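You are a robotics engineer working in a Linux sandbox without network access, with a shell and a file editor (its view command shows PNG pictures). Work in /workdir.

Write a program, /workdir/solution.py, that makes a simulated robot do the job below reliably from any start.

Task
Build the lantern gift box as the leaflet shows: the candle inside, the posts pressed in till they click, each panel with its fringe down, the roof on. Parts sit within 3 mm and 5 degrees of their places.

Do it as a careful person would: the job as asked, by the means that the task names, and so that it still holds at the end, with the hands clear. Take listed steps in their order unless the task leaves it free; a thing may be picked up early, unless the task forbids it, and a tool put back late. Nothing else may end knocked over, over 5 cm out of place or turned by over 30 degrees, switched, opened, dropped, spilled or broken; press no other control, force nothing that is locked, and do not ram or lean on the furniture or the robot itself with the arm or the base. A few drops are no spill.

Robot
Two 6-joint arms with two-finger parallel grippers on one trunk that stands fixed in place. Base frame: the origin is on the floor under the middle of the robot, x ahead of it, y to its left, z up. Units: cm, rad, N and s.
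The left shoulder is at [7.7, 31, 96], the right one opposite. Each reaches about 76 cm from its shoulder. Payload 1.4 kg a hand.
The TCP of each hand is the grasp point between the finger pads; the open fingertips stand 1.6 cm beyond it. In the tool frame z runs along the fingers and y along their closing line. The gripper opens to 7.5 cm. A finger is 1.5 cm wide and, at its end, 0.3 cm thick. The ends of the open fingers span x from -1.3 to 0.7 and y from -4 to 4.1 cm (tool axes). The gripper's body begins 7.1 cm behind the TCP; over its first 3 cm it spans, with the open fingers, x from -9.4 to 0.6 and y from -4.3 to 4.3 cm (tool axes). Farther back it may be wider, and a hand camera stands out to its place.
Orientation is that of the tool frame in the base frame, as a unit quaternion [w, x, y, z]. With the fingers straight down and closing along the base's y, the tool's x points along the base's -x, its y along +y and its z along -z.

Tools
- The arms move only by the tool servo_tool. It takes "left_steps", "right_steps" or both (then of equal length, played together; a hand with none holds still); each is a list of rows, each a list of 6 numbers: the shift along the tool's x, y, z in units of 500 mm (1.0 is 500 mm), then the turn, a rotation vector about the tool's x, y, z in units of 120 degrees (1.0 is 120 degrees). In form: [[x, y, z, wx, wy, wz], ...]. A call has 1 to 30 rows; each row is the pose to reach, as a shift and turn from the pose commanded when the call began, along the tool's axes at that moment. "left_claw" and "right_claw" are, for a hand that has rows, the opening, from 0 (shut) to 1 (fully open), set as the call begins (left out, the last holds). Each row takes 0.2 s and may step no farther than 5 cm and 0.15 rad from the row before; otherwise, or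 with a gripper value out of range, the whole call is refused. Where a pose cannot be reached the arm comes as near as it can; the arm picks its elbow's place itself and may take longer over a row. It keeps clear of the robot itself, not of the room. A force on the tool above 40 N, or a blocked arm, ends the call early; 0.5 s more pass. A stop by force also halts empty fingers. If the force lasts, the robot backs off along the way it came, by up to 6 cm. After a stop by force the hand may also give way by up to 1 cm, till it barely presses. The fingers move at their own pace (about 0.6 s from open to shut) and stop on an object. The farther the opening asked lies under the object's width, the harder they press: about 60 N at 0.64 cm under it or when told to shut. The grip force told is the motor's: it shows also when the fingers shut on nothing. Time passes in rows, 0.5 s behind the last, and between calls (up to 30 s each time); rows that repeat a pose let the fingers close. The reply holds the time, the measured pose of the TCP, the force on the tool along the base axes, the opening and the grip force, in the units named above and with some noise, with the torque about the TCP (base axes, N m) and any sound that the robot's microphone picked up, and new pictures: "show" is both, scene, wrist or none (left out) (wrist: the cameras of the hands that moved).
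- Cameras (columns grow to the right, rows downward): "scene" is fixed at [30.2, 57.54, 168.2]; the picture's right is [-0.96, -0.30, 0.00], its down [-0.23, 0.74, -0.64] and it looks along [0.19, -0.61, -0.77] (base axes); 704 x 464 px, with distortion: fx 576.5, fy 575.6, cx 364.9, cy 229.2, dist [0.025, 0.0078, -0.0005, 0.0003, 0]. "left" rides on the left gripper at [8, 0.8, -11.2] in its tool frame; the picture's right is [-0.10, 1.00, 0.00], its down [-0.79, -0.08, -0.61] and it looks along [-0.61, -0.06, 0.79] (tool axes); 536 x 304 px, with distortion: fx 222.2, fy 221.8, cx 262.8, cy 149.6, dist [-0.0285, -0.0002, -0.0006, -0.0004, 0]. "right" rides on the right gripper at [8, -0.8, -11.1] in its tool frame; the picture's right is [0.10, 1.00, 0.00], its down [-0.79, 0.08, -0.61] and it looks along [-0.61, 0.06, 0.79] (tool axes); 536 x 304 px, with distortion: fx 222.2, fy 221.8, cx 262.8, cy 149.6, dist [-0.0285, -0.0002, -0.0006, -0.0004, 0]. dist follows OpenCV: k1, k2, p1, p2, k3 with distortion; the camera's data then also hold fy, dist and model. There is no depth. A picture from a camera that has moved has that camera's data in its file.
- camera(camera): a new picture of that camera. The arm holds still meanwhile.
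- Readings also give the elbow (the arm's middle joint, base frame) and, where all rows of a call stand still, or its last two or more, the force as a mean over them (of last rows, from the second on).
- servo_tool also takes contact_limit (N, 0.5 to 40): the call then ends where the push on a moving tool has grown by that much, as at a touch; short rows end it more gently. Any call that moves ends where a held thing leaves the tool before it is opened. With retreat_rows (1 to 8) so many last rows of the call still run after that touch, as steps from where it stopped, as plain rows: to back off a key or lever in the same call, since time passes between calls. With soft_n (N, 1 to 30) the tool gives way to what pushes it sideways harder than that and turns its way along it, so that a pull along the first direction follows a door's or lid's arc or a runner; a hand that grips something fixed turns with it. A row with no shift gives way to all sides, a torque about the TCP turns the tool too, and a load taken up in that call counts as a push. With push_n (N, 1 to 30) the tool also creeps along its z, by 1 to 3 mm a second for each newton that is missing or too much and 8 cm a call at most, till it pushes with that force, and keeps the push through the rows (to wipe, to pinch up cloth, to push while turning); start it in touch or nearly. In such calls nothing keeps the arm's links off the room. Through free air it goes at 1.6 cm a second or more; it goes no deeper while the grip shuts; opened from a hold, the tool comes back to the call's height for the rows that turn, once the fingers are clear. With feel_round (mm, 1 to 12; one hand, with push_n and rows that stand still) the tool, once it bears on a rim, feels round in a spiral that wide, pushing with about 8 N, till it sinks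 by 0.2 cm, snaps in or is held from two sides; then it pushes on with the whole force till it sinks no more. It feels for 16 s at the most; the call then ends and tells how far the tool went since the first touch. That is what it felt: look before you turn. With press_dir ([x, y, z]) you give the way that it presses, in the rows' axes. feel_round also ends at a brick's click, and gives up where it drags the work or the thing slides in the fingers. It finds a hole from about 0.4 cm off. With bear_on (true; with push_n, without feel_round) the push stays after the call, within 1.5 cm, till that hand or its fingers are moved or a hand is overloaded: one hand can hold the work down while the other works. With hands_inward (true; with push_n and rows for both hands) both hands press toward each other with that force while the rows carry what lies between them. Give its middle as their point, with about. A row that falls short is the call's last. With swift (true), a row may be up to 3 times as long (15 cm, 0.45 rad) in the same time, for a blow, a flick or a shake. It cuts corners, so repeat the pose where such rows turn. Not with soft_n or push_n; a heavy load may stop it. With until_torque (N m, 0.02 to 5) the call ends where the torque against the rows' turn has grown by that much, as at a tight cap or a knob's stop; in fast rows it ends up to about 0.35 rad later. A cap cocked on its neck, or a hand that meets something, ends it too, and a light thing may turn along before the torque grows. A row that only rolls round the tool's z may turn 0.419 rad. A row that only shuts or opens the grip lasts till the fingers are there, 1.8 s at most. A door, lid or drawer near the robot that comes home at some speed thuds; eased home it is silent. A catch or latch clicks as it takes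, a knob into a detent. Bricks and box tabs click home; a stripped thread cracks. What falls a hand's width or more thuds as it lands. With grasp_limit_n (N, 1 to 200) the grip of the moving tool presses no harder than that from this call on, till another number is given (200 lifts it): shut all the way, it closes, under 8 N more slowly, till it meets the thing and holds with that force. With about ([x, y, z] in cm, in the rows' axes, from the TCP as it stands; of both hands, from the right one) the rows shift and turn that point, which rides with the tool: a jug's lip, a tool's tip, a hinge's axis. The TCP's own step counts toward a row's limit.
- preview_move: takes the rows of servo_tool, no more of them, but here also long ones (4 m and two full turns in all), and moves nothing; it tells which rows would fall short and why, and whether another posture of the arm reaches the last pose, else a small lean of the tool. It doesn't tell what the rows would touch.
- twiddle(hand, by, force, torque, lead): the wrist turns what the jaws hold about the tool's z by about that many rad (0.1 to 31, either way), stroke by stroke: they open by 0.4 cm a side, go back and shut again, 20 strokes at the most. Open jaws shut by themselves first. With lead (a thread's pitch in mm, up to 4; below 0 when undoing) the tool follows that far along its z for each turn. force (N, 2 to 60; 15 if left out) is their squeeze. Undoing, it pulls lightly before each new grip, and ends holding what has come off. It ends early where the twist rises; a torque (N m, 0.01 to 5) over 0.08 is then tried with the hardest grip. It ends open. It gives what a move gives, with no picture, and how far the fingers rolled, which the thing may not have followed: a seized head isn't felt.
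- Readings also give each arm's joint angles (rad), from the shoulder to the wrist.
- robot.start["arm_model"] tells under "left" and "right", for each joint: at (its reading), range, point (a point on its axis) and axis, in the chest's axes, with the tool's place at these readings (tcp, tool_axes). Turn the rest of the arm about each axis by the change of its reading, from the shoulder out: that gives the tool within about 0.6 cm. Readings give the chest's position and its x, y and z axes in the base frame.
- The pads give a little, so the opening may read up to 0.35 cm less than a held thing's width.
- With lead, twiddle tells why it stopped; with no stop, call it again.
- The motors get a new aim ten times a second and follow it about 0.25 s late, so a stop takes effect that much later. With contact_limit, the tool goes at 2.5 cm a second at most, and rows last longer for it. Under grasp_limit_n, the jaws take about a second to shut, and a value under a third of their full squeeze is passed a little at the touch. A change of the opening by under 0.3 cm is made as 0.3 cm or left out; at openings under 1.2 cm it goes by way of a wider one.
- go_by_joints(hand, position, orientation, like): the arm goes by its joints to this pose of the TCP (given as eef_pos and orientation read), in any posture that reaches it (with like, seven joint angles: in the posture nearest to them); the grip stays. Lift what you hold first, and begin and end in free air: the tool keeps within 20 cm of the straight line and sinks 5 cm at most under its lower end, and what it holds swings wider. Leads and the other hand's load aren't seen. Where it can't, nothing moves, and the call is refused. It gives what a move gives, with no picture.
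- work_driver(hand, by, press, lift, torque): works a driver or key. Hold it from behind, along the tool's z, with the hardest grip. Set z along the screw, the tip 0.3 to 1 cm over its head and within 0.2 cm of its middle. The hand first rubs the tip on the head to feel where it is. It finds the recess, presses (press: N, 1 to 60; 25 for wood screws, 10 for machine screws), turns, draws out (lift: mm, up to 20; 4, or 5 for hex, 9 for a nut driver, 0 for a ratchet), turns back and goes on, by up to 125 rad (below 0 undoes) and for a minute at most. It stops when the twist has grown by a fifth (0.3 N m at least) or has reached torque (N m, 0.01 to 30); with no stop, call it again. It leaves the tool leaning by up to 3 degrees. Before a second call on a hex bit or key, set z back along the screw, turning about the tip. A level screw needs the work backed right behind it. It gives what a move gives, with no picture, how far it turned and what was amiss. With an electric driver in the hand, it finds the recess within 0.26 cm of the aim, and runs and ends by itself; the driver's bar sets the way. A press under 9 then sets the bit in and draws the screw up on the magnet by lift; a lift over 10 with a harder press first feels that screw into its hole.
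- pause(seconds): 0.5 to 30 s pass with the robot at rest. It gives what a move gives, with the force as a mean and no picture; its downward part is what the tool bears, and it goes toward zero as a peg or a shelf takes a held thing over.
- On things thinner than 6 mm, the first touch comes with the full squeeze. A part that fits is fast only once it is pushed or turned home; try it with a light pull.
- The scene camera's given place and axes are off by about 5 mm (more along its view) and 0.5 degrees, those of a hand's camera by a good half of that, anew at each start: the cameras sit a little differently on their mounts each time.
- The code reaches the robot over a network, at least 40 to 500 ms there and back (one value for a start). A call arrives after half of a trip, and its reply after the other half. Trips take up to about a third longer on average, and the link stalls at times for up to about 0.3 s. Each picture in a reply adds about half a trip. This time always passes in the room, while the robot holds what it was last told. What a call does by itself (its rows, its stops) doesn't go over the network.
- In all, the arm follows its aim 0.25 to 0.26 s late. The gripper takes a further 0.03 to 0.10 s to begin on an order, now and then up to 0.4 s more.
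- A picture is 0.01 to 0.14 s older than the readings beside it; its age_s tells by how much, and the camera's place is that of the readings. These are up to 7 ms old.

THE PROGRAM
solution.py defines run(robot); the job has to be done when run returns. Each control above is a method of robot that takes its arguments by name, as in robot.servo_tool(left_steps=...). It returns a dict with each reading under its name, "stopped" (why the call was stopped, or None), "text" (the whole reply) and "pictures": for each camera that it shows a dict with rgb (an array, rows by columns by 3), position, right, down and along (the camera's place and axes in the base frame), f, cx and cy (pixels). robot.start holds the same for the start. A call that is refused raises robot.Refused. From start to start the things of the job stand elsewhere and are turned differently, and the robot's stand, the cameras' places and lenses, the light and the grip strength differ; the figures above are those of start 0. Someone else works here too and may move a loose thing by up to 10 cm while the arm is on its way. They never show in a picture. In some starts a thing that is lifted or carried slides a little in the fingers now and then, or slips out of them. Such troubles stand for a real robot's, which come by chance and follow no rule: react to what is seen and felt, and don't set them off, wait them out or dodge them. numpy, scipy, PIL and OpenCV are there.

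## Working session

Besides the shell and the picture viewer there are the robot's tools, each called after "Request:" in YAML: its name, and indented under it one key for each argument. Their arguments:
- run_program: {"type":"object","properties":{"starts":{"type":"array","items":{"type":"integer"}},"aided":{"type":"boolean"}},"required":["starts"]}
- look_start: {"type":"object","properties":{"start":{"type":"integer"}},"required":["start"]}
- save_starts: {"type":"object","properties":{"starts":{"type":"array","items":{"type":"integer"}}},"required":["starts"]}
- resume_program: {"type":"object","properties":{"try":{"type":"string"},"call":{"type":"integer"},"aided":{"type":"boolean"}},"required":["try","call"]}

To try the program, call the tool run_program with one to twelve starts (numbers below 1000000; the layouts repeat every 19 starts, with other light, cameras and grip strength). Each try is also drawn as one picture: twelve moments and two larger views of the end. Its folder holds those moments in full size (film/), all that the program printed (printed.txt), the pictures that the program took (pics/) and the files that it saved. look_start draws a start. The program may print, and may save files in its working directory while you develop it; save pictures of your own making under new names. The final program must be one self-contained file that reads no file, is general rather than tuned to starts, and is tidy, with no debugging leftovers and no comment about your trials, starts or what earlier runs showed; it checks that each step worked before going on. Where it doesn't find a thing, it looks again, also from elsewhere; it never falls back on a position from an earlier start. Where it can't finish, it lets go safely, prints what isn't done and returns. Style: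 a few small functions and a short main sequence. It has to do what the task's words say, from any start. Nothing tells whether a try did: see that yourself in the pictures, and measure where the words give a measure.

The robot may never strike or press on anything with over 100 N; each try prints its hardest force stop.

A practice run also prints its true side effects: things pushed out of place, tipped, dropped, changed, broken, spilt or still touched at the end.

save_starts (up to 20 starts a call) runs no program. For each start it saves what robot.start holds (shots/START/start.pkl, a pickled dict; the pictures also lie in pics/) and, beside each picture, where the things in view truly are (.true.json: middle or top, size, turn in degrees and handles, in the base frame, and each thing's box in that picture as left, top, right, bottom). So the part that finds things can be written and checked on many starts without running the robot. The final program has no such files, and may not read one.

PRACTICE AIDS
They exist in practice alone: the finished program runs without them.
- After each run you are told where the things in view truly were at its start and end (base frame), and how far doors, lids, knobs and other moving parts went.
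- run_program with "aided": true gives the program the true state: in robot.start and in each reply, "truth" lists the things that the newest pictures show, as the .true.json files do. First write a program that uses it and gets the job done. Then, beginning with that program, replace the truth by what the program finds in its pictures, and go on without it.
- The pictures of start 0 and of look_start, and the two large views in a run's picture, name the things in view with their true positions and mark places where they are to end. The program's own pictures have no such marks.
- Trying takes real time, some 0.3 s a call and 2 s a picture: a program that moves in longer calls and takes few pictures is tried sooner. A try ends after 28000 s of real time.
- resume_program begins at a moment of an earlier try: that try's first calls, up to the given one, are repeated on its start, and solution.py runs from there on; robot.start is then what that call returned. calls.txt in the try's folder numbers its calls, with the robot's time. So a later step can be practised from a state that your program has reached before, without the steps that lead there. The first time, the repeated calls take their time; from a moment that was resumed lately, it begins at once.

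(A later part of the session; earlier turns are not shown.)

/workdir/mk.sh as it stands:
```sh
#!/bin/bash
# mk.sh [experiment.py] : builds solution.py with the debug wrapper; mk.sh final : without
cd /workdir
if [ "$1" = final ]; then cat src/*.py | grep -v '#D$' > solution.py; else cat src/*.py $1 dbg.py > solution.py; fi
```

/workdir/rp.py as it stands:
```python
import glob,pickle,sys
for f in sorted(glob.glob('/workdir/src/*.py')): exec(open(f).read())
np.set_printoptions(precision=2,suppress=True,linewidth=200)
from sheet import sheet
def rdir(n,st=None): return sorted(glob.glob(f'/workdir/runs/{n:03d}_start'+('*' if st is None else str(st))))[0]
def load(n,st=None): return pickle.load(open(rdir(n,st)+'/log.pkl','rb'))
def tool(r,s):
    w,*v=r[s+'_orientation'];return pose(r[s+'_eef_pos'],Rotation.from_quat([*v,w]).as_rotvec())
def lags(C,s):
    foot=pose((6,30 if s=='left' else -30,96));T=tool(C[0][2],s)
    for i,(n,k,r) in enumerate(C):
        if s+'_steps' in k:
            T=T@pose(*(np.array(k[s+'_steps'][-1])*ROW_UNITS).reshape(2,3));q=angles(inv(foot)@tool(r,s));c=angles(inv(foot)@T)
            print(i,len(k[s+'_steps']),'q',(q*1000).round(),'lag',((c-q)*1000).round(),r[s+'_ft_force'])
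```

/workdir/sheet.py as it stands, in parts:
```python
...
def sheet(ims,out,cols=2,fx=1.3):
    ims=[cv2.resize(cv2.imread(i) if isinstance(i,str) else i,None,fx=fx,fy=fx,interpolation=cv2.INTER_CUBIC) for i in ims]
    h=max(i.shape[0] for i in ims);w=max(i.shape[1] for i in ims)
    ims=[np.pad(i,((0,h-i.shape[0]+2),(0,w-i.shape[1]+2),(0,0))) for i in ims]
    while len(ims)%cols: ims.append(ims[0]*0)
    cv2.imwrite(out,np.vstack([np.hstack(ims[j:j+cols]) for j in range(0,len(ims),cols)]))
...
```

View /workdir/runs/042_start1900/film.png

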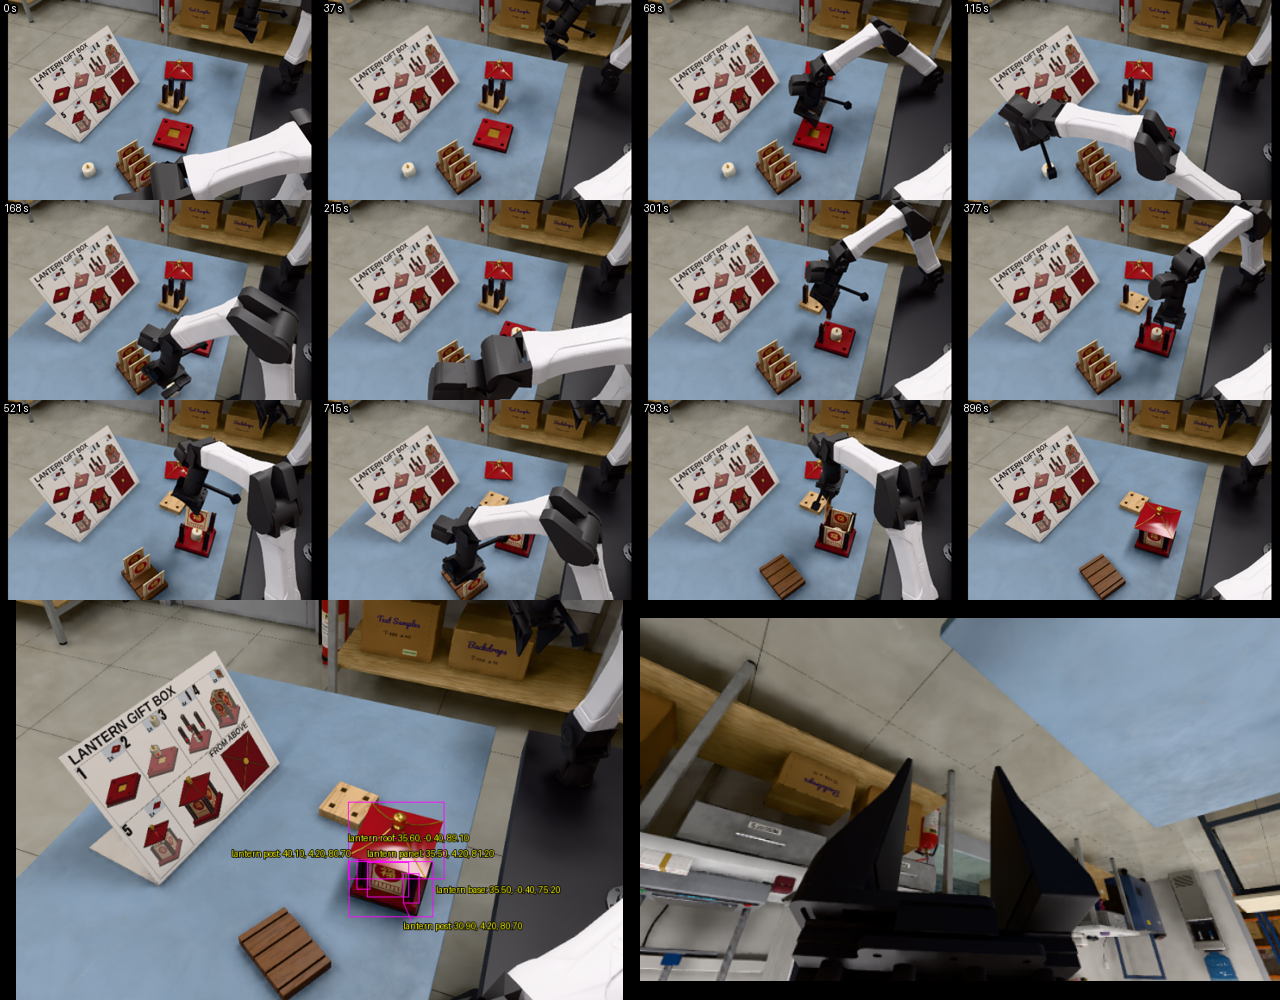

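Request:
run_program:
  starts: [1910,1911,1912,1913,1914,1915,1916,1917,1918,1926]

```text
start 1910: the program ran to its end; ended at 741 s after 334 calls; force stops 0; side effects: none; picture: runs/043_start1910/film.png
truly, at the start (base frame, cm): lantern base middle [52.0, 9.5, 75.2], turned 33.0 degrees; battery candle middle [51.0, 46.1, 76.8], turned -34.0 degrees; lantern panel middle [44.0, 29.2, 79.6], turned -105.0 degrees; lantern panel middle [47.6, 28.3, 79.6], turned -105.0 degrees; lantern panel middle [51.1, 27.3, 79.6], turned -105.0 degrees; lantern panel middle [54.7, 26.4, 79.6], turned -105.0 degrees; lantern roof middle [60.2, -33.5, 77.5], turned 65.0 degrees; lantern post middle [47.1, -6.9, 80.5], turned -76.0 degrees; lantern post middle [52.5, -5.6, 80.5], turned -76.0 degrees; lantern post middle [48.4, -12.3, 80.5], turned -76.0 degrees; lantern post middle [53.8, -11.0, 80.5], turned -76.0 degrees; panel rack middle [49.3, 27.8, 75.2], turned -105.0 degrees; yellow gift soap middle [44.0, 76.5, 75.6], turned 0.0 degrees
truly, at the end (base frame, cm): lantern base middle [36.3, 4.7, 75.2], turned 91.0 degrees; battery candle middle [36.3, 4.6, 78.5], turned -55.0 degrees; lantern panel middle [31.7, 4.6, 81.2], turned 91.0 degrees; lantern panel middle [36.3, 0.1, 81.2], turned -179.0 degrees; lantern panel middle [40.9, 4.7, 81.2], turned 91.0 degrees; lantern panel middle [36.2, 9.3, 81.2], turned -179.0 degrees; lantern roof middle [36.4, 4.7, 89.1], turned 91.0 degrees; lantern post middle [41.0, 0.2, 80.7], turned -89.0 degrees; lantern post middle [31.8, 0.0, 80.7], turned 1.0 degrees; lantern post middle [31.6, 9.2, 80.7], turned 91.0 degrees; lantern post middle [40.8, 9.4, 80.7], turned 1.0 degrees; panel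 rack middle [49.1, 27.9, 75.2], turned -105.0 degrees
The post missed its seat.
The panel missed its seat.
The lantern is built.

start 1911: the program ran to its end; ended at 727 s after 302 calls; force stops 0; side effects: none; picture: runs/043_start1911/film.png
truly, at the start (base frame, cm): lantern base middle [54.2, 4.1, 75.2], turned -51.0 degrees; battery candle middle [47.8, 47.0, 76.8], turned 62.0 degrees; lantern panel middle [40.3, 21.3, 79.6], turned -68.0 degrees; lantern panel middle [43.7, 22.7, 79.6], turned -68.0 degrees; lantern panel middle [47.1, 24.1, 79.6], turned -68.0 degrees; lantern panel middle [50.6, 25.4, 79.6], turned -68.0 degrees; lantern roof middle [57.5, -36.6, 77.5], turned 99.0 degrees; lantern post middle [49.6, -10.6, 80.5], turned -98.0 degrees; lantern post middle [55.1, -11.3, 80.5], turned -98.0 degrees; lantern post middle [48.8, -16.1, 80.5], turned -98.0 degrees; lantern post middle [54.4, -16.9, 80.5], turned -98.0 degrees; post stand middle [52.0, -13.7, 75.1], turned -98.0 degrees; yellow gift soap middle [39.0, 71.5, 75.6], turned 0.0 degrees; panel rack middle [45.4, 23.4, 75.2], turned -68.0 degrees
truly, at the end (base frame, cm): lantern base middle [36.5, 0.1, 75.2], turned -90.0 degrees; battery candle middle [36.5, 0.1, 78.5], turned -49.0 degrees; lantern panel middle [36.5, 4.7, 81.2], turned 0.0 degrees; lantern panel middle [31.9, 0.2, 81.2], turned -90.0 degrees; lantern panel middle [36.5, -4.5, 81.2], turned 0.0 degrees; lantern panel middle [41.1, 0.1, 81.2], turned -90.0 degrees; lantern roof middle [36.4, 0.1, 89.1], turned -180.0 degrees; lantern post middle [41.1, 4.7, 80.7], turned 180.0 degrees; lantern post middle [31.9, -4.5, 80.7], turned 0.0 degrees; lantern post middle [31.9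, 4.7, 80.7], turned -1.0 degrees; lantern post middle [41.1, -4.5, 80.7], turned -90.0 degrees; red gift tray right inner wall middle [37.0, 81.7, 74.1], turned to 0.0 degrees (shut 90.0, open 0.0); red gift tray right front ear middle [27.4, 87.0, 74.1], turned to 0.0 degrees (shut 90.0, open 0.0); red gift tray right wall top middle [37.0, 84.5, 74.1], turned to 0.0 degrees (shut 90.0, open 0.0)
truly, parts that move: red gift tray right inner wall turns from 90 (shut) to 0 (open) degrees: 0 at the start, 0 to 0 on the way, 0 at the end; red gift tray right front ear turns from 90 (shut) to 0 (open) degrees: 0 at the start, 0 to 0 on the way, 0 at the end; red gift tray right wall top turns from 90 (shut) to 0 (open) degrees: 0 at the start, 0 to 0 on the way, 0 at the end; red gift tray right back ear turns from 90 (shut) to 0 (open) degrees: 0 at the start, 0 to 0 on the way, 0 at the end; red gift tray right outer wall turns from 90 (shut) to 0 (open) degrees: 0 at the start, 0 to 0 on the way, 0 at the end
The lantern is built.

start 1912: the program ran to its end; ended at 838 s after 364 calls; force stops 0; side effects: none; picture: runs/043_start1912/film.png
truly, at the start (base frame, cm): lantern base middle [46.7, -5.0, 75.2], turned -5.0 degrees; battery candle middle [61.0, 18.4, 76.8], turned 91.0 degrees; lantern panel middle [40.5, 14.5, 79.6], turned -77.0 degrees; lantern panel middle [44.1, 15.3, 79.6], turned -77.0 degrees; lantern panel middle [47.7, 16.1, 79.6], turned -77.0 degrees; lantern panel middle [51.3, 17.0, 79.6], turned -77.0 degrees; lantern roof middle [65.5, -4.8, 77.5], turned 5.0 degrees; lantern post middle [54.2, -18.2, 80.5], turned -117.0 degrees; lantern post middle [59.1, -20.7, 80.5], turned -117.0 degrees; lantern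 post middle [51.6, -23.1, 80.5], turned -117.0 degrees; lantern post middle [56.6, -25.7, 80.5], turned -117.0 degrees; yellow gift soap middle [44.0, 66.5, 75.6], turned 0.0 degrees; panel rack middle [45.9, 15.7, 75.2], turned -77.0 degrees; red gift tray right inner wall middle [42.0, 76.7, 74.1], turned to 0.0 degrees (shut 90.0, open 0.0); red gift tray right front ear middle [32.4, 82.0, 74.1], turned to 0.0 degrees (shut 90.0, open 0.0); red gift tray right wall top middle [42.0, 79.5, 74.1], turned to 0.0 degrees (shut 90.0, open 0.0)
truly, at the end (base frame, cm): lantern base middle [35.7, -2.6, 75.2], turned 0.0 degrees; battery candle middle [35.6, -2.5, 78.5], turned 37.0 degrees; lantern panel middle [35.6, 2.0, 81.2], turned 0.0 degrees; lantern panel middle [31.1, -2.6, 81.2], turned -90.0 degrees; lantern panel middle [35.6, -7.2, 81.2], turned 0.0 degrees; lantern panel middle [40.3, -2.7, 81.2], turned -90.0 degrees; lantern roof middle [35.7, -2.6, 89.1], turned 0.0 degrees; lantern post middle [40.2, -7.2, 80.7], turned -89.0 degrees; lantern post middle [31.0, -7.2, 80.7], turned 1.0 degrees; lantern post middle [40.3, 2.0, 80.7], turned -90.0 degrees; lantern post middle [31.1, 2.0, 80.7], turned 0.0 degrees; yellow gift soap middle [44.0, 66.5, 75.6], turned 0.0 degrees
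truly, parts that move: red gift tray right inner wall turns from 90 (shut) to 0 (open) degrees: 0 at the start, 0 to 0 on the way, 0 at the end; red gift tray right front ear turns from 90 (shut) to 0 (open) degrees: 0 at the start, 0 to 0 on the way, 0 at the end; red gift tray right wall top turns from 90 (shut) to 0 (open) degrees: 0 at the start, 0 to 0 on the way, 0 at the end; red gift tray right outer wall turns from 90 (shut) to 0 (open) degrees: 0 at the start, 0 to 0 on the way, 0 at the end
The candle missed its seat.
The panel missed its seat.
The panel missed its seat.
The panel missed its seat.
The lantern is built.

start 1913: the program ran to its end; ended at 818 s after 339 calls; force stops 0; side effects: none; picture: runs/043_start1913/film.png
truly, at the start (base frame, cm): lantern base middle [41.6, 4.3, 75.2], turned 178.0 degrees; battery candle middle [58.7, 30.3, 76.8], turned 28.0 degrees; lantern panel middle [40.5, 27.2, 79.6], turned -118.0 degrees; lantern panel middle [43.7, 25.5, 79.6], turned -118.0 degrees; lantern panel middle [47.0, 23.8, 79.6], turned -118.0 degrees; lantern panel middle [50.3, 22.0, 79.6], turned -118.0 degrees; lantern roof middle [41.9, -30.4, 77.5], turned 146.0 degrees; lantern post middle [63.5, 0.3, 80.5], turned -94.0 degrees; lantern post middle [69.1, -0.1, 80.5], turned -94.0 degrees; lantern post middle [63.1, -5.3, 80.5], turned -94.0 degrees; lantern post middle [68.7, -5.7, 80.5], turned -94.0 degrees; panel rack middle [45.4, 24.6, 75.2], turned -118.0 degrees; yellow gift soap middle [44.0, 76.5, 75.6], turned 0.0 degrees; post stand middle [66.1, -2.7, 75.1], turned -94.0 degrees
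truly, at the end (base frame, cm): lantern base middle [37.0, 7.9, 75.2], turned -180.0 degrees; battery candle middle [37.1, 7.8, 78.5], turned 66.0 degrees; lantern panel middle [37.0, 12.5, 81.2], turned -180.0 degrees; lantern panel middle [32.4, 7.9, 81.2], turned 90.0 degrees; lantern panel middle [37.0, 3.2, 81.2], turned 180.0 degrees; lantern panel middle [41.6, 7.8, 81.2], turned 90.0 degrees; lantern roof middle [37.1, 7.8, 89.1], turned -180.0 degrees; lantern post middle [41.6, 12.5, 80.7], turned 0.0 degrees; lantern post middle [41.6, 3.3, 80.7], turned -90.0 degrees; lantern post middle [32.4, 3.3, 80.7], turned 0.0 degrees; lantern post middle [32.4, 12.5, 80.7], turned 0.0 degrees; panel rack middle [45.2, 24.7, 75.2], turned -118.0 degrees
The lantern is built.

start 1914: the program ran to its end; ended at 1210 s after 628 calls; force stops 0; side effects: none; picture: runs/043_start1914/film.png
truly, at the start (base frame, cm): lantern base middle [52.0, 9.1, 75.2], turned -173.0 degrees; battery candle middle [68.2, 34.4, 76.8], turned -138.0 degrees; lantern panel middle [47.4, 31.7, 79.6], turned -118.0 degrees; lantern panel middle [50.6, 29.9, 79.6], turned -118.0 degrees; lantern panel middle [53.9, 28.2, 79.6], turned -118.0 degrees; lantern panel middle [57.2, 26.4, 79.6], turned -118.0 degrees; lantern roof middle [52.6, -26.3, 77.5], turned -46.0 degrees; lantern post middle [50.3, -6.6, 80.5], turned -80.0 degrees; lantern post middle [55.8, -5.7, 80.5], turned -80.0 degrees; lantern post middle [51.2, -12.2, 80.5], turned -80.0 degrees; lantern post middle [56.7, -11.2, 80.5], turned -80.0 degrees; panel rack middle [52.3, 29.1, 75.2], turned -118.0 degrees; yellow gift soap middle [44.0, 76.5, 75.6], turned 0.0 degrees
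truly, at the end (base frame, cm): lantern base middle [31.7, -4.6, 75.2], turned 91.0 degrees; battery candle middle [31.8, -4.7, 78.5], turned 171.0 degrees; lantern panel middle [36.3, -4.5, 81.2], turned 92.0 degrees; lantern panel middle [31.6, -0.1, 81.2], turned -179.0 degrees; lantern panel middle [27.1, -4.7, 81.2], turned 92.0 degrees; lantern panel middle [31.8, -9.3, 81.2], turned -178.0 degrees; lantern roof middle [31.7, -4.6, 89.1], turned 2.0 degrees; lantern post middle [36.4, -9.1, 80.7], turned 1.0 degrees; lantern post middle [27.2, -9.3, 80.7], turned 1.0 degrees; lantern post middle [36.2, 0.1, 80.7], turned -89.0 degrees; lantern post middle [27.0, -0.1, 80.7], turned 1.0 degrees
The panel missed its seat.
The panel missed its seat.
The panel missed its seat.
The panel missed its seat.
The panel missed its seat.
The panel missed its seat.
The panel missed its seat.
The panel missed its seat.
The panel missed its seat.
The panel missed its seat.
The panel missed its seat.
The panel missed its seat.
The panel missed its seat.
The panel missed its seat.
The panel missed its seat.
The panel missed its seat.
Trouble: the panel does not go in.
The panel missed its seat.
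The panel missed its seat.
The panel missed its seat.
The panel missed its seat.
The panel missed its seat.
The panel missed its seat.
The panel missed its seat.
The panel missed its seat.
The panel missed its seat.
The panel missed its seat.
The panel missed its seat.
The panel missed its seat.
The panel missed its seat.
The panel missed its seat.
The panel missed its seat.
The panel missed its seat.
Trouble: the panel does not go in.
The panel missed its seat.
The panel missed its seat.
The lantern is built.

start 1915: the program ran to its end; ended at 627 s after 305 calls; force stops 0; side effects: none; picture: runs/043_start1915/film.png
truly, at the start (base frame, cm): lantern base middle [51.7, 7.8, 75.2], turned 112.0 degrees; battery candle middle [54.2, 41.5, 76.8], turned -39.0 degrees; lantern panel middle [39.7, 24.6, 79.6], turned -75.0 degrees; lantern panel middle [43.3, 25.5, 79.6], turned -75.0 degrees; lantern panel middle [46.9, 26.5, 79.6], turned -75.0 degrees; lantern panel middle [50.5, 27.5, 79.6], turned -75.0 degrees; lantern roof middle [34.4, -23.1, 77.5], turned -25.0 degrees; lantern post middle [52.7, -8.1, 80.5], turned -63.0 degrees; lantern post middle [57.7, -5.5, 80.5], turned -63.0 degrees; lantern post middle [55.3, -13.1, 80.5], turned -63.0 degrees; lantern post middle [60.3, -10.5, 80.5], turned -63.0 degrees; panel rack middle [45.1, 26.0, 75.2], turned -75.0 degrees; post stand middle [56.5, -9.3, 75.1], turned -63.0 degrees
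truly, at the end (base frame, cm): lantern base middle [35.9, 0.3, 75.2], turned 89.0 degrees; battery candle middle [35.8, 0.4, 78.5], turned -62.0 degrees; lantern panel middle [36.0, 4.9, 81.2], turned -1.0 degrees; lantern panel middle [31.3, 0.4, 81.2], turned -91.0 degrees; lantern panel middle [35.8, -4.3, 81.2], turned -1.0 degrees; lantern panel middle [40.5, 0.2, 81.2], turned -91.0 degrees; lantern roof middle [36.0, 0.4, 89.1], turned -1.0 degrees; lantern post middle [40.6, 4.9, 80.7], turned -2.0 degrees; lantern post middle [40.4, -4.3, 80.7], turned -2.0 degrees; lantern post middle [31.4, 5.0, 80.7], turned -1.0 degrees; lantern post middle [31.2, -4.2, 80.7], turned -1.0 degrees; yellow gift soap middle [44.0, 76.5, 75.6], turned 0.0 degrees; panel rack middle [44.9, 26.0, 75.2], turned -75.0 degrees
The lantern is built.

start 1916: the program ran to its end; ended at 630 s after 311 calls; force stops 0; side effects: none; picture: runs/043_start1916/film.png
truly, at the start (base frame, cm): lantern base middle [48.8, -3.4, 75.2], turned -25.0 degrees; battery candle middle [50.1, 33.9, 76.8], turned -12.0 degrees; lantern panel middle [51.6, 18.1, 79.6], turned -104.0 degrees; lantern panel middle [55.2, 17.2, 79.6], turned -104.0 degrees; lantern panel middle [58.8, 16.3, 79.6], turned -104.0 degrees; lantern panel middle [62.4, 15.3, 79.6], turned -104.0 degrees; lantern roof middle [50.6, -39.0, 77.5], turned -29.0 degrees; lantern post middle [48.4, -16.6, 80.5], turned -92.0 degrees; lantern post middle [54.0, -16.7, 80.5], turned -92.0 degrees; lantern post middle [48.3, -22.2, 80.5], turned -92.0 degrees; lantern post middle [53.8, -22.3, 80.5], turned -92.0 degrees; post stand middle [51.1, -19.5, 75.1], turned -92.0 degrees; yellow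 gift soap middle [39.0, 66.5, 75.6], turned 0.0 degrees; red gift tray right inner wall middle [37.0, 76.7, 74.1], turned to 0.0 degrees (shut 90.0, open 0.0); red gift tray right wall top middle [37.0, 79.5, 74.1], turned to 0.0 degrees (shut 90.0, open 0.0)
truly, at the end (base frame, cm): lantern base middle [36.0, 0.7, 75.2], turned 0.0 degrees; battery candle middle [36.1, 0.7, 78.5], turned -34.0 degrees; lantern panel middle [40.6, 0.7, 81.2], turned 90.0 degrees; lantern panel middle [35.9, 5.3, 81.2], turned -180.0 degrees; lantern panel middle [31.4, 0.7, 81.2], turned 90.0 degrees; lantern panel middle [36.0, -3.9, 81.2], turned 0.0 degrees; lantern roof middle [36.1, 0.7, 89.1], turned 0.0 degrees; lantern post middle [31.4, -3.9, 80.7], turned 0.0 degrees; lantern post middle [31.4, 5.3, 80.7], turned -1.0 degrees; lantern post middle [40.6, -3.9, 80.7], turned 1.0 degrees; lantern post middle [40.6, 5.3, 80.7], turned 0.0 degrees
truly, parts that move: red gift tray right inner wall turns from 90 (shut) to 0 (open) degrees: 0 at the start, 0 to 0 on the way, 0 at the end; red gift tray right wall top turns from 90 (shut) to 0 (open) degrees: 0 at the start, 0 to 0 on the way, 0 at the end; red gift tray right front ear turns from 90 (shut) to 0 (open) degrees: 0 at the start, 0 to 0 on the way, 0 at the end; red gift tray right outer wall turns from 90 (shut) to 0 (open) degrees: 0 at the start, 0 to 0 on the way, 0 at the end
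The lantern is built.

start 1917: the program ran to its end; ended at 695 s after 303 calls; force stops 0; side effects: none; picture: runs/043_start1917/film.png
truly, at the start (base frame, cm): lantern base middle [52.6, 0.9, 75.2], turned 176.0 degrees; battery candle middle [37.4, 26.8, 76.8], turned -2.0 degrees; lantern panel middle [52.0, 16.0, 79.6], turned -69.0 degrees; lantern panel middle [55.5, 17.3, 79.6], turned -69.0 degrees; lantern panel middle [58.9, 18.6, 79.6], turned -69.0 degrees; lantern panel middle [62.4, 20.0, 79.6], turned -69.0 degrees; lantern roof middle [41.0, -38.8, 77.5], turned -151.0 degrees; lantern post middle [45.7, -14.4, 80.5], turned -103.0 degrees; lantern post middle [51.2, -15.7, 80.5], turned -103.0 degrees; lantern post middle [44.4, -19.8, 80.5], turned -103.0 degrees; lantern post middle [49.9, -21.1, 80.5], turned -103.0 degrees; yellow gift soap middle [39.0, 66.5, 75.6], turned 0.0 degrees; red gift tray right inner wall middle [37.0, 76.7, 74.1], turned to 0.0 degrees (shut 90.0, open 0.0); red gift tray right wall top middle [37.0, 79.5, 74.1], turned to 0.0 degrees (shut 90.0, open 0.0); panel rack middle [57.2, 18.0, 75.2], turned -69.0 degrees; red gift tray right front ear middle [27.4, 82.0, 74.1], turned to 0.0 degrees (shut 90.0, open 0.0)
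truly, at the end (base frame, cm): lantern base middle [34.7, -0.5, 75.2], turned 90.0 degrees; battery candle middle [34.7, -0.6, 78.5], turned -83.0 degrees; lantern panel middle [34.6, -5.1, 81.2], turned -1.0 degrees; lantern panel middle [39.3, -0.6, 81.2], turned -91.0 degrees; lantern panel middle [34.7, 4.1, 81.2], turned 0.0 degrees; lantern panel middle [30.1, -0.5, 81.2], turned -90.0 degrees; lantern roof middle [34.8, -0.5, 89.1], turned -91.0 degrees; lantern post middle [30.1, 4.2, 80.7], turned -91.0 degrees; lantern post middle [39.3, -5.1, 80.7], turned -90.0 degrees; lantern post middle [30.1, -5.0, 80.7], turned 0.0 degrees; lantern post middle [39.3, 4.1, 80.7], turned -1.0 degrees
truly, parts that move: red gift tray right inner wall turns from 90 (shut) to 0 (open) degrees: 0 at the start, 0 to 0 on the way, 0 at the end; red gift tray right wall top turns from 90 (shut) to 0 (open) degrees: 0 at the start, 0 to 0 on the way, 0 at the end; red gift tray right front ear turns from 90 (shut) to 0 (open) degrees: 0 at the start, 0 to 0 on the way, 0 at the end; red gift tray right outer wall turns from 90 (shut) to 0 (open) degrees: 0 at the start, 0 to 0 on the way, 0 at the end
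The lantern is built.

start 1918: the program ran to its end; ended at 649 s after 314 calls; force stops 0; side effects: none; picture: runs/043_start1918/film.png
truly, at the start (base frame, cm): lantern base middle [68.0, -7.3, 75.2], turned -85.0 degrees; battery candle middle [51.5, -11.9, 76.8], turned 79.0 degrees; lantern panel middle [45.8, 10.9, 79.6], turned -74.0 degrees; lantern panel middle [49.4, 11.9, 79.6], turned -74.0 degrees; lantern panel middle [52.9, 12.9, 79.6], turned -74.0 degrees; lantern panel middle [56.5, 13.8, 79.6], turned -74.0 degrees; lantern roof middle [60.1, -44.7, 77.5], turned -171.0 degrees; lantern post middle [45.5, -23.4, 80.5], turned -59.0 degrees; lantern post middle [50.3, -20.5, 80.5], turned -59.0 degrees; lantern post middle [48.3, -28.2, 80.5], turned -59.0 degrees; lantern post middle [53.2, -25.4, 80.5], turned -59.0 degrees; yellow gift soap middle [49.0, 61.5, 75.6], turned 0.0 degrees; red gift tray right inner wall middle [47.0, 71.7, 74.1], turned to 0.0 degrees (shut 90.0, open 0.0); post stand middle [49.3, -24.4, 75.1], turned -59.0 degrees; red gift tray right front ear middle [37.4, 77.0, 74.1], turned to 0.0 degrees (shut 90.0, open 0.0); panel rack middle [51.1, 12.4, 75.2], turned -74.0 degrees
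truly, at the end (base frame, cm): lantern base middle [35.1, 0.4, 75.2], turned -1.0 degrees; lantern panel middle [30.5, 0.4, 81.2], turned -91.0 degrees; lantern panel middle [35.0, -4.2, 81.2], turned -1.0 degrees; lantern panel middle [39.7, 0.3, 81.2], turned -91.0 degrees; lantern panel middle [35.2, 5.0, 81.2], turned -1.0 degrees; lantern roof middle [35.2, 0.5, 89.1], turned -91.0 degrees; lantern post middle [30.4, -4.1, 80.7], turned -1.0 degrees; lantern post middle [39.8, 4.9, 80.7], turned -1.0 degrees; lantern post middle [39.6, -4.3, 80.7], turned -1.0 degrees; lantern post middle [30.6, 5.1, 80.7], turned -1.0 degrees; yellow gift soap middle [49.0, 61.5, 75.6], turned 0.0 degrees; red gift tray right front ear middle [37.4, 77.0, 74.1], turned to 0.0 degrees (shut 90.0, open 0.0); red gift tray right inner wall middle [47.0, 71.7, 74.1], turned to 0.0 degrees (shut 90.0, open 0.0); red gift tray right wall top middle [47.0, 74.5, 74.1], turned to 0.0 degrees (shut 90.0, open 0.0); red gift tray right outer wall middle [47.0, 77.3, 74.1], turned to 0.0 degrees (shut 90.0, open 0.0)
truly, parts that move: red gift tray right inner wall turns from 90 (shut) to 0 (open) degrees: 0 at the start, 0 to 0 on the way, 0 at the end; red gift tray right front ear turns from 90 (shut) to 0 (open) degrees: 0 at the start, 0 to 0 on the way, 0 at the end; red gift tray right wall top turns from 90 (shut) to 0 (open) degrees: 0 at the start, 0 to 0 on the way, 0 at the end; red gift tray right outer wall turns from 90 (shut) to 0 (open) degrees: 0 at the start, 0 to 0 on the way, 0 at the end
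The panel missed its seat.
The panel missed its seat.
The lantern is built.

start 1926: the program ran to its end; ended at 727 s after 310 calls; force stops 0; side effects: none; picture: runs/043_start1926/film.png
truly, at the start (base frame, cm): lantern base middle [36.3, 10.5, 75.2], turned 78.0 degrees; battery candle middle [56.8, 19.4, 76.8], turned 104.0 degrees; lantern panel middle [38.2, 25.4, 79.6], turned -82.0 degrees; lantern panel middle [41.9, 25.9, 79.6], turned -82.0 degrees; lantern panel middle [45.6, 26.4, 79.6], turned -82.0 degrees; lantern panel middle [49.2, 27.0, 79.6], turned -82.0 degrees; lantern roof middle [46.0, -20.6, 77.5], turned 124.0 degrees; lantern post middle [48.9, 1.5, 80.5], turned -70.0 degrees; lantern post middle [54.1, 3.4, 80.5], turned -70.0 degrees; lantern post middle [50.8, -3.7, 80.5], turned -70.0 degrees; lantern post middle [56.0, -1.9, 80.5], turned -70.0 degrees; panel rack middle [43.7, 26.2, 75.2], turned -82.0 degrees; post stand middle [52.5, -0.2, 75.1], turned -70.0 degrees
truly, at the end (base frame, cm): lantern base middle [34.6, -0.5, 75.2], turned 91.0 degrees; battery candle middle [34.6, -0.6, 78.5], turned -10.0 degrees; lantern panel middle [34.6, 4.0, 81.2], turned 1.0 degrees; lantern panel middle [30.1, -0.6, 81.2], turned -89.0 degrees; lantern panel middle [34.7, -5.1, 81.2], turned 1.0 degrees; lantern panel middle [39.3, -0.5, 81.2], turned -89.0 degrees; lantern roof middle [34.7, -0.6, 89.1], turned -179.0 degrees; lantern post middle [29.9, 4.0, 80.7], turned -88.0 degrees; lantern post middle [39.3, -5.0, 80.7], turned -178.0 degrees; lantern post middle [30.1, -5.2, 80.7], turned -178.0 degrees; lantern post middle [39.1, 4.2, 80.7], turned -89.0 degrees; panel rack middle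 [43.5, 26.1, 75.2], turned -82.0 degrees
The lantern is built.
```

```bash
cd /workdir && md5sum solution.py final_042.py; ls runs/043_start1914/pics/*.png | wc -l; head -c 600 runs/043_start1914/calls.txt; echo; ls runs/043_start1914/pics/*.png | sed 's/.*\///; s/.png//; s/_left/l/; s/_right/r/; s/_scene/s/' | paste -sd' ' | cut -c1-2400; cat crop.py sheet.py
```

```text
2024fcd57c38d46fb91b25fb56406999  solution.py
2024fcd57c38d46fb91b25fb56406999  final_042.py
216
1 2.6 s servo_tool
2 5.0 s servo_tool
3 5.1 s camera
4 13.2 s servo_tool
5 14.0 s servo_tool
6 17.0 s servo_tool
7 17.8 s servo_tool
8 20.6 s servo_tool
9 21.4 s servo_tool
10 26.1 s servo_tool
11 30.6 s servo_tool
12 31.4 s servo_tool
13 34.2 s servo_tool
14 35.0 s servo_tool
15 37.9 s servo_tool
16 38.7 s servo_tool
17 60.4 s servo_tool
18 64.6 s servo_tool
19 71.3 s servo_tool
20 73.7 s servo_tool
21 74.5 s servo_tool
22 77.0 s servo_tool
23 77.8 s servo_tool
24 79.5 s servo_tool
25 80.3 s servo_tool
26 81.6 s servo_tool
27 83.1 s servo_tool
28 84.1 s servo_tool
29 84.9 s servo_tool
30 92.2
000l 000r 000s 004s 007l 009l 012l 016r 019r 022r 029l 032l 034l 039l 049l 055l 059l 061l 065l 072l 076l 078l 081l 084l 087l 089l 092l 096l 104r 106r 108r 110r 114r 116r 118r 123l 131r 133r 139r 142r 146r 148r 150r 153r 156r 159r 162r 166r 169r 171r 174r 177r 179r 181r 185r 190r 193r 197r 199r 201r 204r 207r 210r 212r 218r 222r 228l 230l 232l 235l 238l 243l 246l 249l 254l 256l 258l 261l 263l 267l 270l 273l 276l 279l 281l 283l 287l 290l 293l 295l 297l 302l 304l 307l 309l 312l 315l 320r 325l 329l 331l 334l 337l 340l 343l 346l 348l 350l 352l 356l 360l 363l 367l 371l 373l 375l 377l 379l 384l 386l 388l 391l 393l 397l 399l 401l 403l 405l 408l 412l 416l 420l 423l 426l 428l 433l 435l 437l 440l 442l 446l 448l 450l 454l 457l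 461l 463l 466l 469l 473l 476l 478l 481l 484l 487l 491l 493l 496l 499l 502l 505l 507l 509l 514l 517l 522l 526l 530l 533l 538l 540l 545l 549l 551l 556l 559l 564l 566l 568l 572l 574l 576l 581l 583l 586l 592l 594l 596l 599l 602l 606l 609l 612l 616l 619l 622l 625l 629l 632l 634l 637l 639l 642l 644l 649l 653l 656l 659l 664r 667r 669r 672r 674r 676r 679r 683r
# crop.py folder n1 n2 ... [box x0 y0 x1 y1] [fx f] : sheet of overlays, upright
import sys,cv2,glob,numpy as np
from sheet import sheet
a=sys.argv[1:];d=sorted(glob.glob('runs/*'+a[0]))[-1] if not a[0].startswith('/') else a[0];box=None;fx=1;cols=2
if 'box' in a: i=a.index('box');box=list(map(int,a[i+1:i+5]));del a[i:i+5]
if 'fx' in a: i=a.index('fx');fx=float(a[i+1]);del a[i:i+2]
if 'cols' in a: i=a.index('cols');cols=int(a[i+1]);del a[i:i+2]
ims=[]
for n in a[1:]:
    im=cv2.imread(f'{d}/o{int(n):03d}.jpg')
    if im.shape[0]==456: im=im[::-1,::-1]
    if box: im=im[box[1]:box[3],box[0]:box[2]]
    im=np.ascontiguousarray(im);cv2.putText(im,n,(3,14),0,.5,(0,255,255),1);ims.append(im)
sheet(ims,'v/a.png',cols,fx)
import cv2,numpy as np,sys
def sheet(ims,out,cols=2,fx=1.3):
    ims=[cv2.resize(cv2.imread(i) if isinstance(i,str) else i,None,fx=fx,fy=fx,interpolation=cv2.INTER_CUBIC) for i in ims]
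    h=max(i.shape[0] for i in ims);w=max(i.shape[1] for i in ims)
    ims=[np.pad(i,((0,h-i.shape[0]+2),(0,w-i.shape[1]+2),(0,0))) for i in ims]
    while len(ims)%cols: ims.append(ims[0]*0)
    cv2.imwrite(out,np.vstack([np.hstack(ims[j:j+cols]) for j in range(0,len(ims),cols)]))
if __name__=='__main__': sheet(sys.argv[4:],sys.argv[1],int(sys.argv[2]),float(sys.argv[3]))
```

View /workdir/runs/043_start1914/film.png

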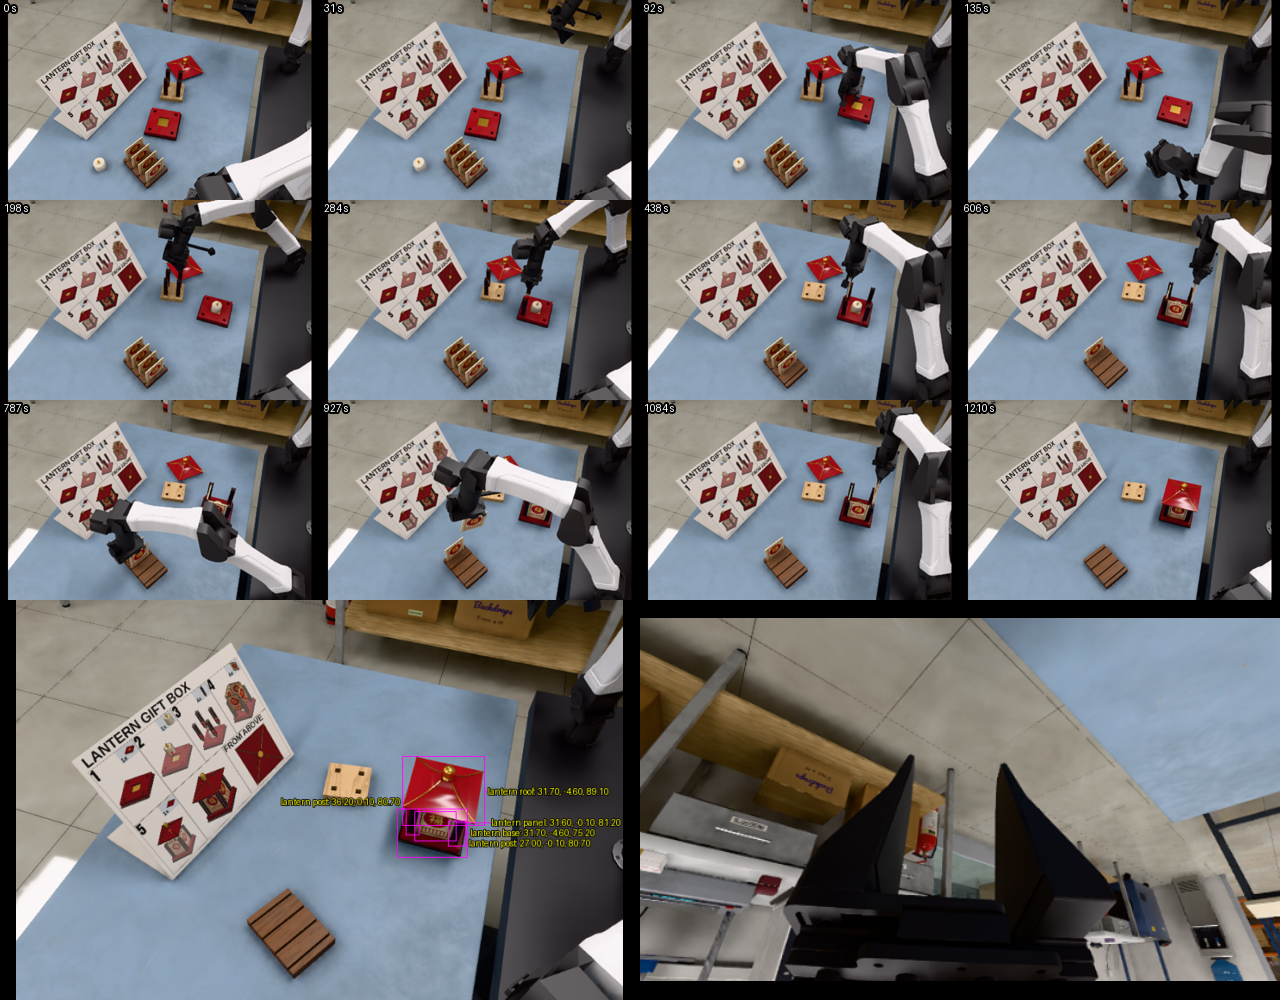

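```bash
cd /workdir && ./mk.sh && cat tr.py t25.py
```

```text
# tr.py run start first last : true pose of the held part in the base's frame beside the estimate
exec(open('rp.py').read())
C,S,_=load(int(sys.argv[1]),int(sys.argv[2]));a,b=map(int,sys.argv[3:5]);base=None
for n,cam,arms,T in S:
    tr=C[n][2].get('truth') or [];tr=tr.get('things',[]) if isinstance(tr,dict) else tr
    for t in tr:
        if t['name']=='lantern base': base=t
    if not a<=n<=b: continue
    held=[t for t in T if t[3]]
    if not held: continue
    kind,P=held[0][:2];mid=moved(P,Z*dict(panel=4.85,post=4.3,candle=2.8,roof=3.5,base=1.2)[kind]);B=[t[1] for t in T if t[0]=='base'][0]
    c=min([t for t in tr if kind in t['name'] and 'rack' not in t['name'] and 'stand' not in t['name']],key=lambda t:norm(t['centre']-mid),default=None)
    if c: print(n,'est',mid-B[:3,3],'yaw %.1f tilt %.1f'%(np.degrees(yaw(P)-yaw(B))%90,np.degrees(np.arccos(P[2,2]))),'true',np.array(c['centre'])-base['centre']+(0,0,1.2),(c['yaw']-base['yaw'])%90,c['tilt'],'base',base['centre'][:2],base['yaw'],C[n-1][2]['stopped'] and C[n-1][2]['stopped'][:30])
# misses per panel by side, with est-true error at the first hover
exec(open('rp.py').read())
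import re,collections
rows=[]
for d in sorted(glob.glob('runs/0[3-9]*_start*')):
    if d[5:8] not in sys.argv[1:]: continue
    C,S,_=pickle.load(open(d+'/log.pkl','rb'));S={s[0]:s for s in S}
    txt=open(d+'/out.txt').read()
    for blk in txt.split('PLAN')[1:]:
        h=blk.split('\n')[0]
        if 'panel' not in h or 'install' not in h or 'hover' not in blk: continue
        n=int(re.findall(r'look (\d+)',blk.split('hover')[0])[-1]);k=blk.count('hover')
        _,cam,arms,T=S[n];P=[t[1] for t in T if t[3]][0];B=[t[1] for t in T if t[0]=='base'][0]
        tr=C[n][2].get('truth') or [];tr=tr.get('things',[]) if isinstance(tr,dict) else tr
        mid=moved(P,Z*4.85);c=min([t for t in tr if t['name']=='lantern panel'],key=lambda t:norm(t['centre']-mid),default=None);b=[t for t in tr if t['name']=='lantern base']
        v=mid-B[:3,3];side=('far' if v[0]>0 else 'near') if abs(v[0])>abs(v[1]) else ('left' if v[1]>0 else 'right')
        e=np.full(3,np.nan)
        if c and b: e=P[:3,:3].T@(v-(np.array(c['centre'])-b[0]['centre']+(0,0,1.2)))
        held=re.findall(r'held \[(.*?)\]',blk.split('hover')[0])[-1].split()
        dn=np.array(re.findall(r'down \[(.*?)\]',blk)[0].split(),float)
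        rows.append((d[5:].replace('_start','/'),side,k,e,c and c['tilt'],float(held[4]),dn,n))
for s in ('near','far','left','right'):
    print(s,sorted(collections.Counter(r[2] for r in rows if r[1]==s).items()))
for r in rows:
    if r[2]>1: print(r[0],r[7],r[1],r[2],'err',r[3],'tilt',r[4],'pivot',r[5],'down',r[6][:3])
E=np.array([r[3] for r in rows if r[2]==1]);print('ok: err mean',np.nanmean(E,0),'sd',np.nanstd(E,0))
```

Request:
run_program:
  starts: [1914,299]
  aided: true

```text
start 1914: the program ran to its end; ended at 664 s after 310 calls; force stops 0; side effects: none; picture: runs/044_start1914/film.png
truly, at the start (base frame, cm): lantern base middle [52.0, 9.1, 75.2], turned -173.0 degrees; battery candle middle [68.2, 34.4, 76.8], turned -138.0 degrees; lantern panel middle [47.4, 31.7, 79.6], turned -118.0 degrees; lantern panel middle [50.6, 29.9, 79.6], turned -118.0 degrees; lantern panel middle [53.9, 28.2, 79.6], turned -118.0 degrees; lantern panel middle [57.2, 26.4, 79.6], turned -118.0 degrees; lantern roof middle [52.6, -26.3, 77.5], turned -46.0 degrees; lantern post middle [50.3, -6.6, 80.5], turned -80.0 degrees; lantern post middle [55.8, -5.7, 80.5], turned -80.0 degrees; lantern post middle [51.2, -12.2, 80.5], turned -80.0 degrees; lantern post middle [56.7, -11.2, 80.5], turned -80.0 degrees; panel rack middle [52.3, 29.1, 75.2], turned -118.0 degrees; yellow gift soap middle [44.0, 76.5, 75.6], turned 0.0 degrees
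truly, at the end (base frame, cm): lantern base middle [32.4, 4.7, 75.2], turned 90.0 degrees; battery candle middle [32.3, 4.8, 78.5], turned 140.0 degrees; lantern panel middle [37.0, 4.7, 81.2], turned 90.0 degrees; lantern panel middle [32.3, 9.2, 81.2], turned 180.0 degrees; lantern panel middle [27.7, 4.7, 81.2], turned 90.0 degrees; lantern panel middle [32.4, 0.0, 81.2], turned 180.0 degrees; lantern roof middle [32.3, 4.6, 89.1], turned 0.0 degrees; lantern post middle [27.8, 9.3, 80.7], turned 0.0 degrees; lantern post middle [27.8, 0.1, 80.7], turned 1.0 degrees; lantern post middle [37.0, 9.3, 80.7], turned 0.0 degrees; lantern post middle [37.0, 0.1, 80.7], turned 0.0 degrees
The lantern is built.

start 299: the program ran to its end; ended at 821 s after 336 calls; force stops 0; side effects: none; picture: runs/044_start299/film.png
truly, at the start (base frame, cm): lantern base middle [52.0, 9.1, 75.2], turned -173.0 degrees; battery candle middle [68.2, 34.4, 76.8], turned -138.0 degrees; lantern panel middle [47.4, 31.7, 79.6], turned -118.0 degrees; lantern panel middle [50.6, 29.9, 79.6], turned -118.0 degrees; lantern panel middle [53.9, 28.2, 79.6], turned -118.0 degrees; lantern panel middle [57.2, 26.4, 79.6], turned -118.0 degrees; lantern roof middle [52.6, -26.3, 77.5], turned -46.0 degrees; lantern post middle [50.3, -6.6, 80.5], turned -80.0 degrees; lantern post middle [55.8, -5.7, 80.5], turned -80.0 degrees; lantern post middle [51.2, -12.2, 80.5], turned -80.0 degrees; lantern post middle [56.7, -11.2, 80.5], turned -80.0 degrees; panel rack middle [52.3, 29.1, 75.2], turned -118.0 degrees; yellow gift soap middle [44.0, 76.5, 75.6], turned 0.0 degrees
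truly, at the end (base frame, cm): lantern base middle [31.3, 4.1, 75.2], turned 89.0 degrees; battery candle middle [31.3, 4.1, 78.5], turned 107.0 degrees; lantern panel middle [35.9, 4.1, 81.2], turned 89.0 degrees; lantern panel middle [31.3, 8.7, 81.2], turned 179.0 degrees; lantern panel middle [26.7, 4.1, 81.2], turned 89.0 degrees; lantern panel middle [31.3, -0.5, 81.2], turned 180.0 degrees; lantern roof middle [31.4, 4.0, 89.1], turned -1.0 degrees; lantern post middle [26.8, 8.8, 80.7], turned -1.0 degrees; lantern post middle [26.7, -0.4, 80.7], turned 0.0 degrees; lantern post middle [36.0, 8.7, 80.7], turned -1.0 degrees; lantern post middle [35.9, -0.5, 80.7], turned 0.0 degrees
Trouble: the base slipped out.
The panel missed its seat.
The lantern is built.
```

```bash
cd /workdir && cp final_042.py solution.py && python3 - <<'EOF'
import cv2,numpy as np
from sheet import sheet
ims=[]
for n in (346,348,350,352,356,360,363,367,371):
    im=cv2.imread(f'runs/043_start1914/pics/{n}_left.png')[::-1,::-1][20:260,140:400].copy();cv2.putText(im,str(n),(3,14),0,.5,(0,255,255),1);ims.append(im)
sheet(ims,'v/a.png',3,1.6)
EOF
cat runs/043_start1914/pics/352_left.json | head -c 700; echo; sed -n '300,345p' runs/043_start1914/calls.txt | awk '{printf "%s:%s ",$1,$2}'
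```

```text
{"position": [27.83, 4.68, 105.78], "right": [0.9972, -0.0629, 0.0391], "down": [-0.0724, -0.7163, 0.694], "along": [-0.0156, -0.695, -0.7189], "f": 222.2, "cx": 262.8, "cy": 149.6, "fy": 221.8, "dist": [-0.0285, -0.0002, -0.0006, -0.0004, 0], "model": "radial", "age_s": 0.047}
300:619.7 301:621.9 302:623.9 303:624.7 304:627.1 305:627.9 306:630.3 307:631.1 308:633.7 309:634.5 310:636.2 311:638.2 312:639.0 313:641.4 314:643.4 315:645.4 316:646.2 317:648.9 318:653.1 319:653.9 320:656.9 321:663.8 322:667.0 323:667.8 324:669.9 325:671.9 326:672.7 327:674.9 328:675.7 329:677.9 330:678.7 331:680.9 332:681.7 333:683.2 334:684.0 335:685.2 336:687.2 337:689.2 338:691.2 339:692.0 340:694.2 341:695.0 342:697.2 343:698.0 344:700.1 345:702.1 
```

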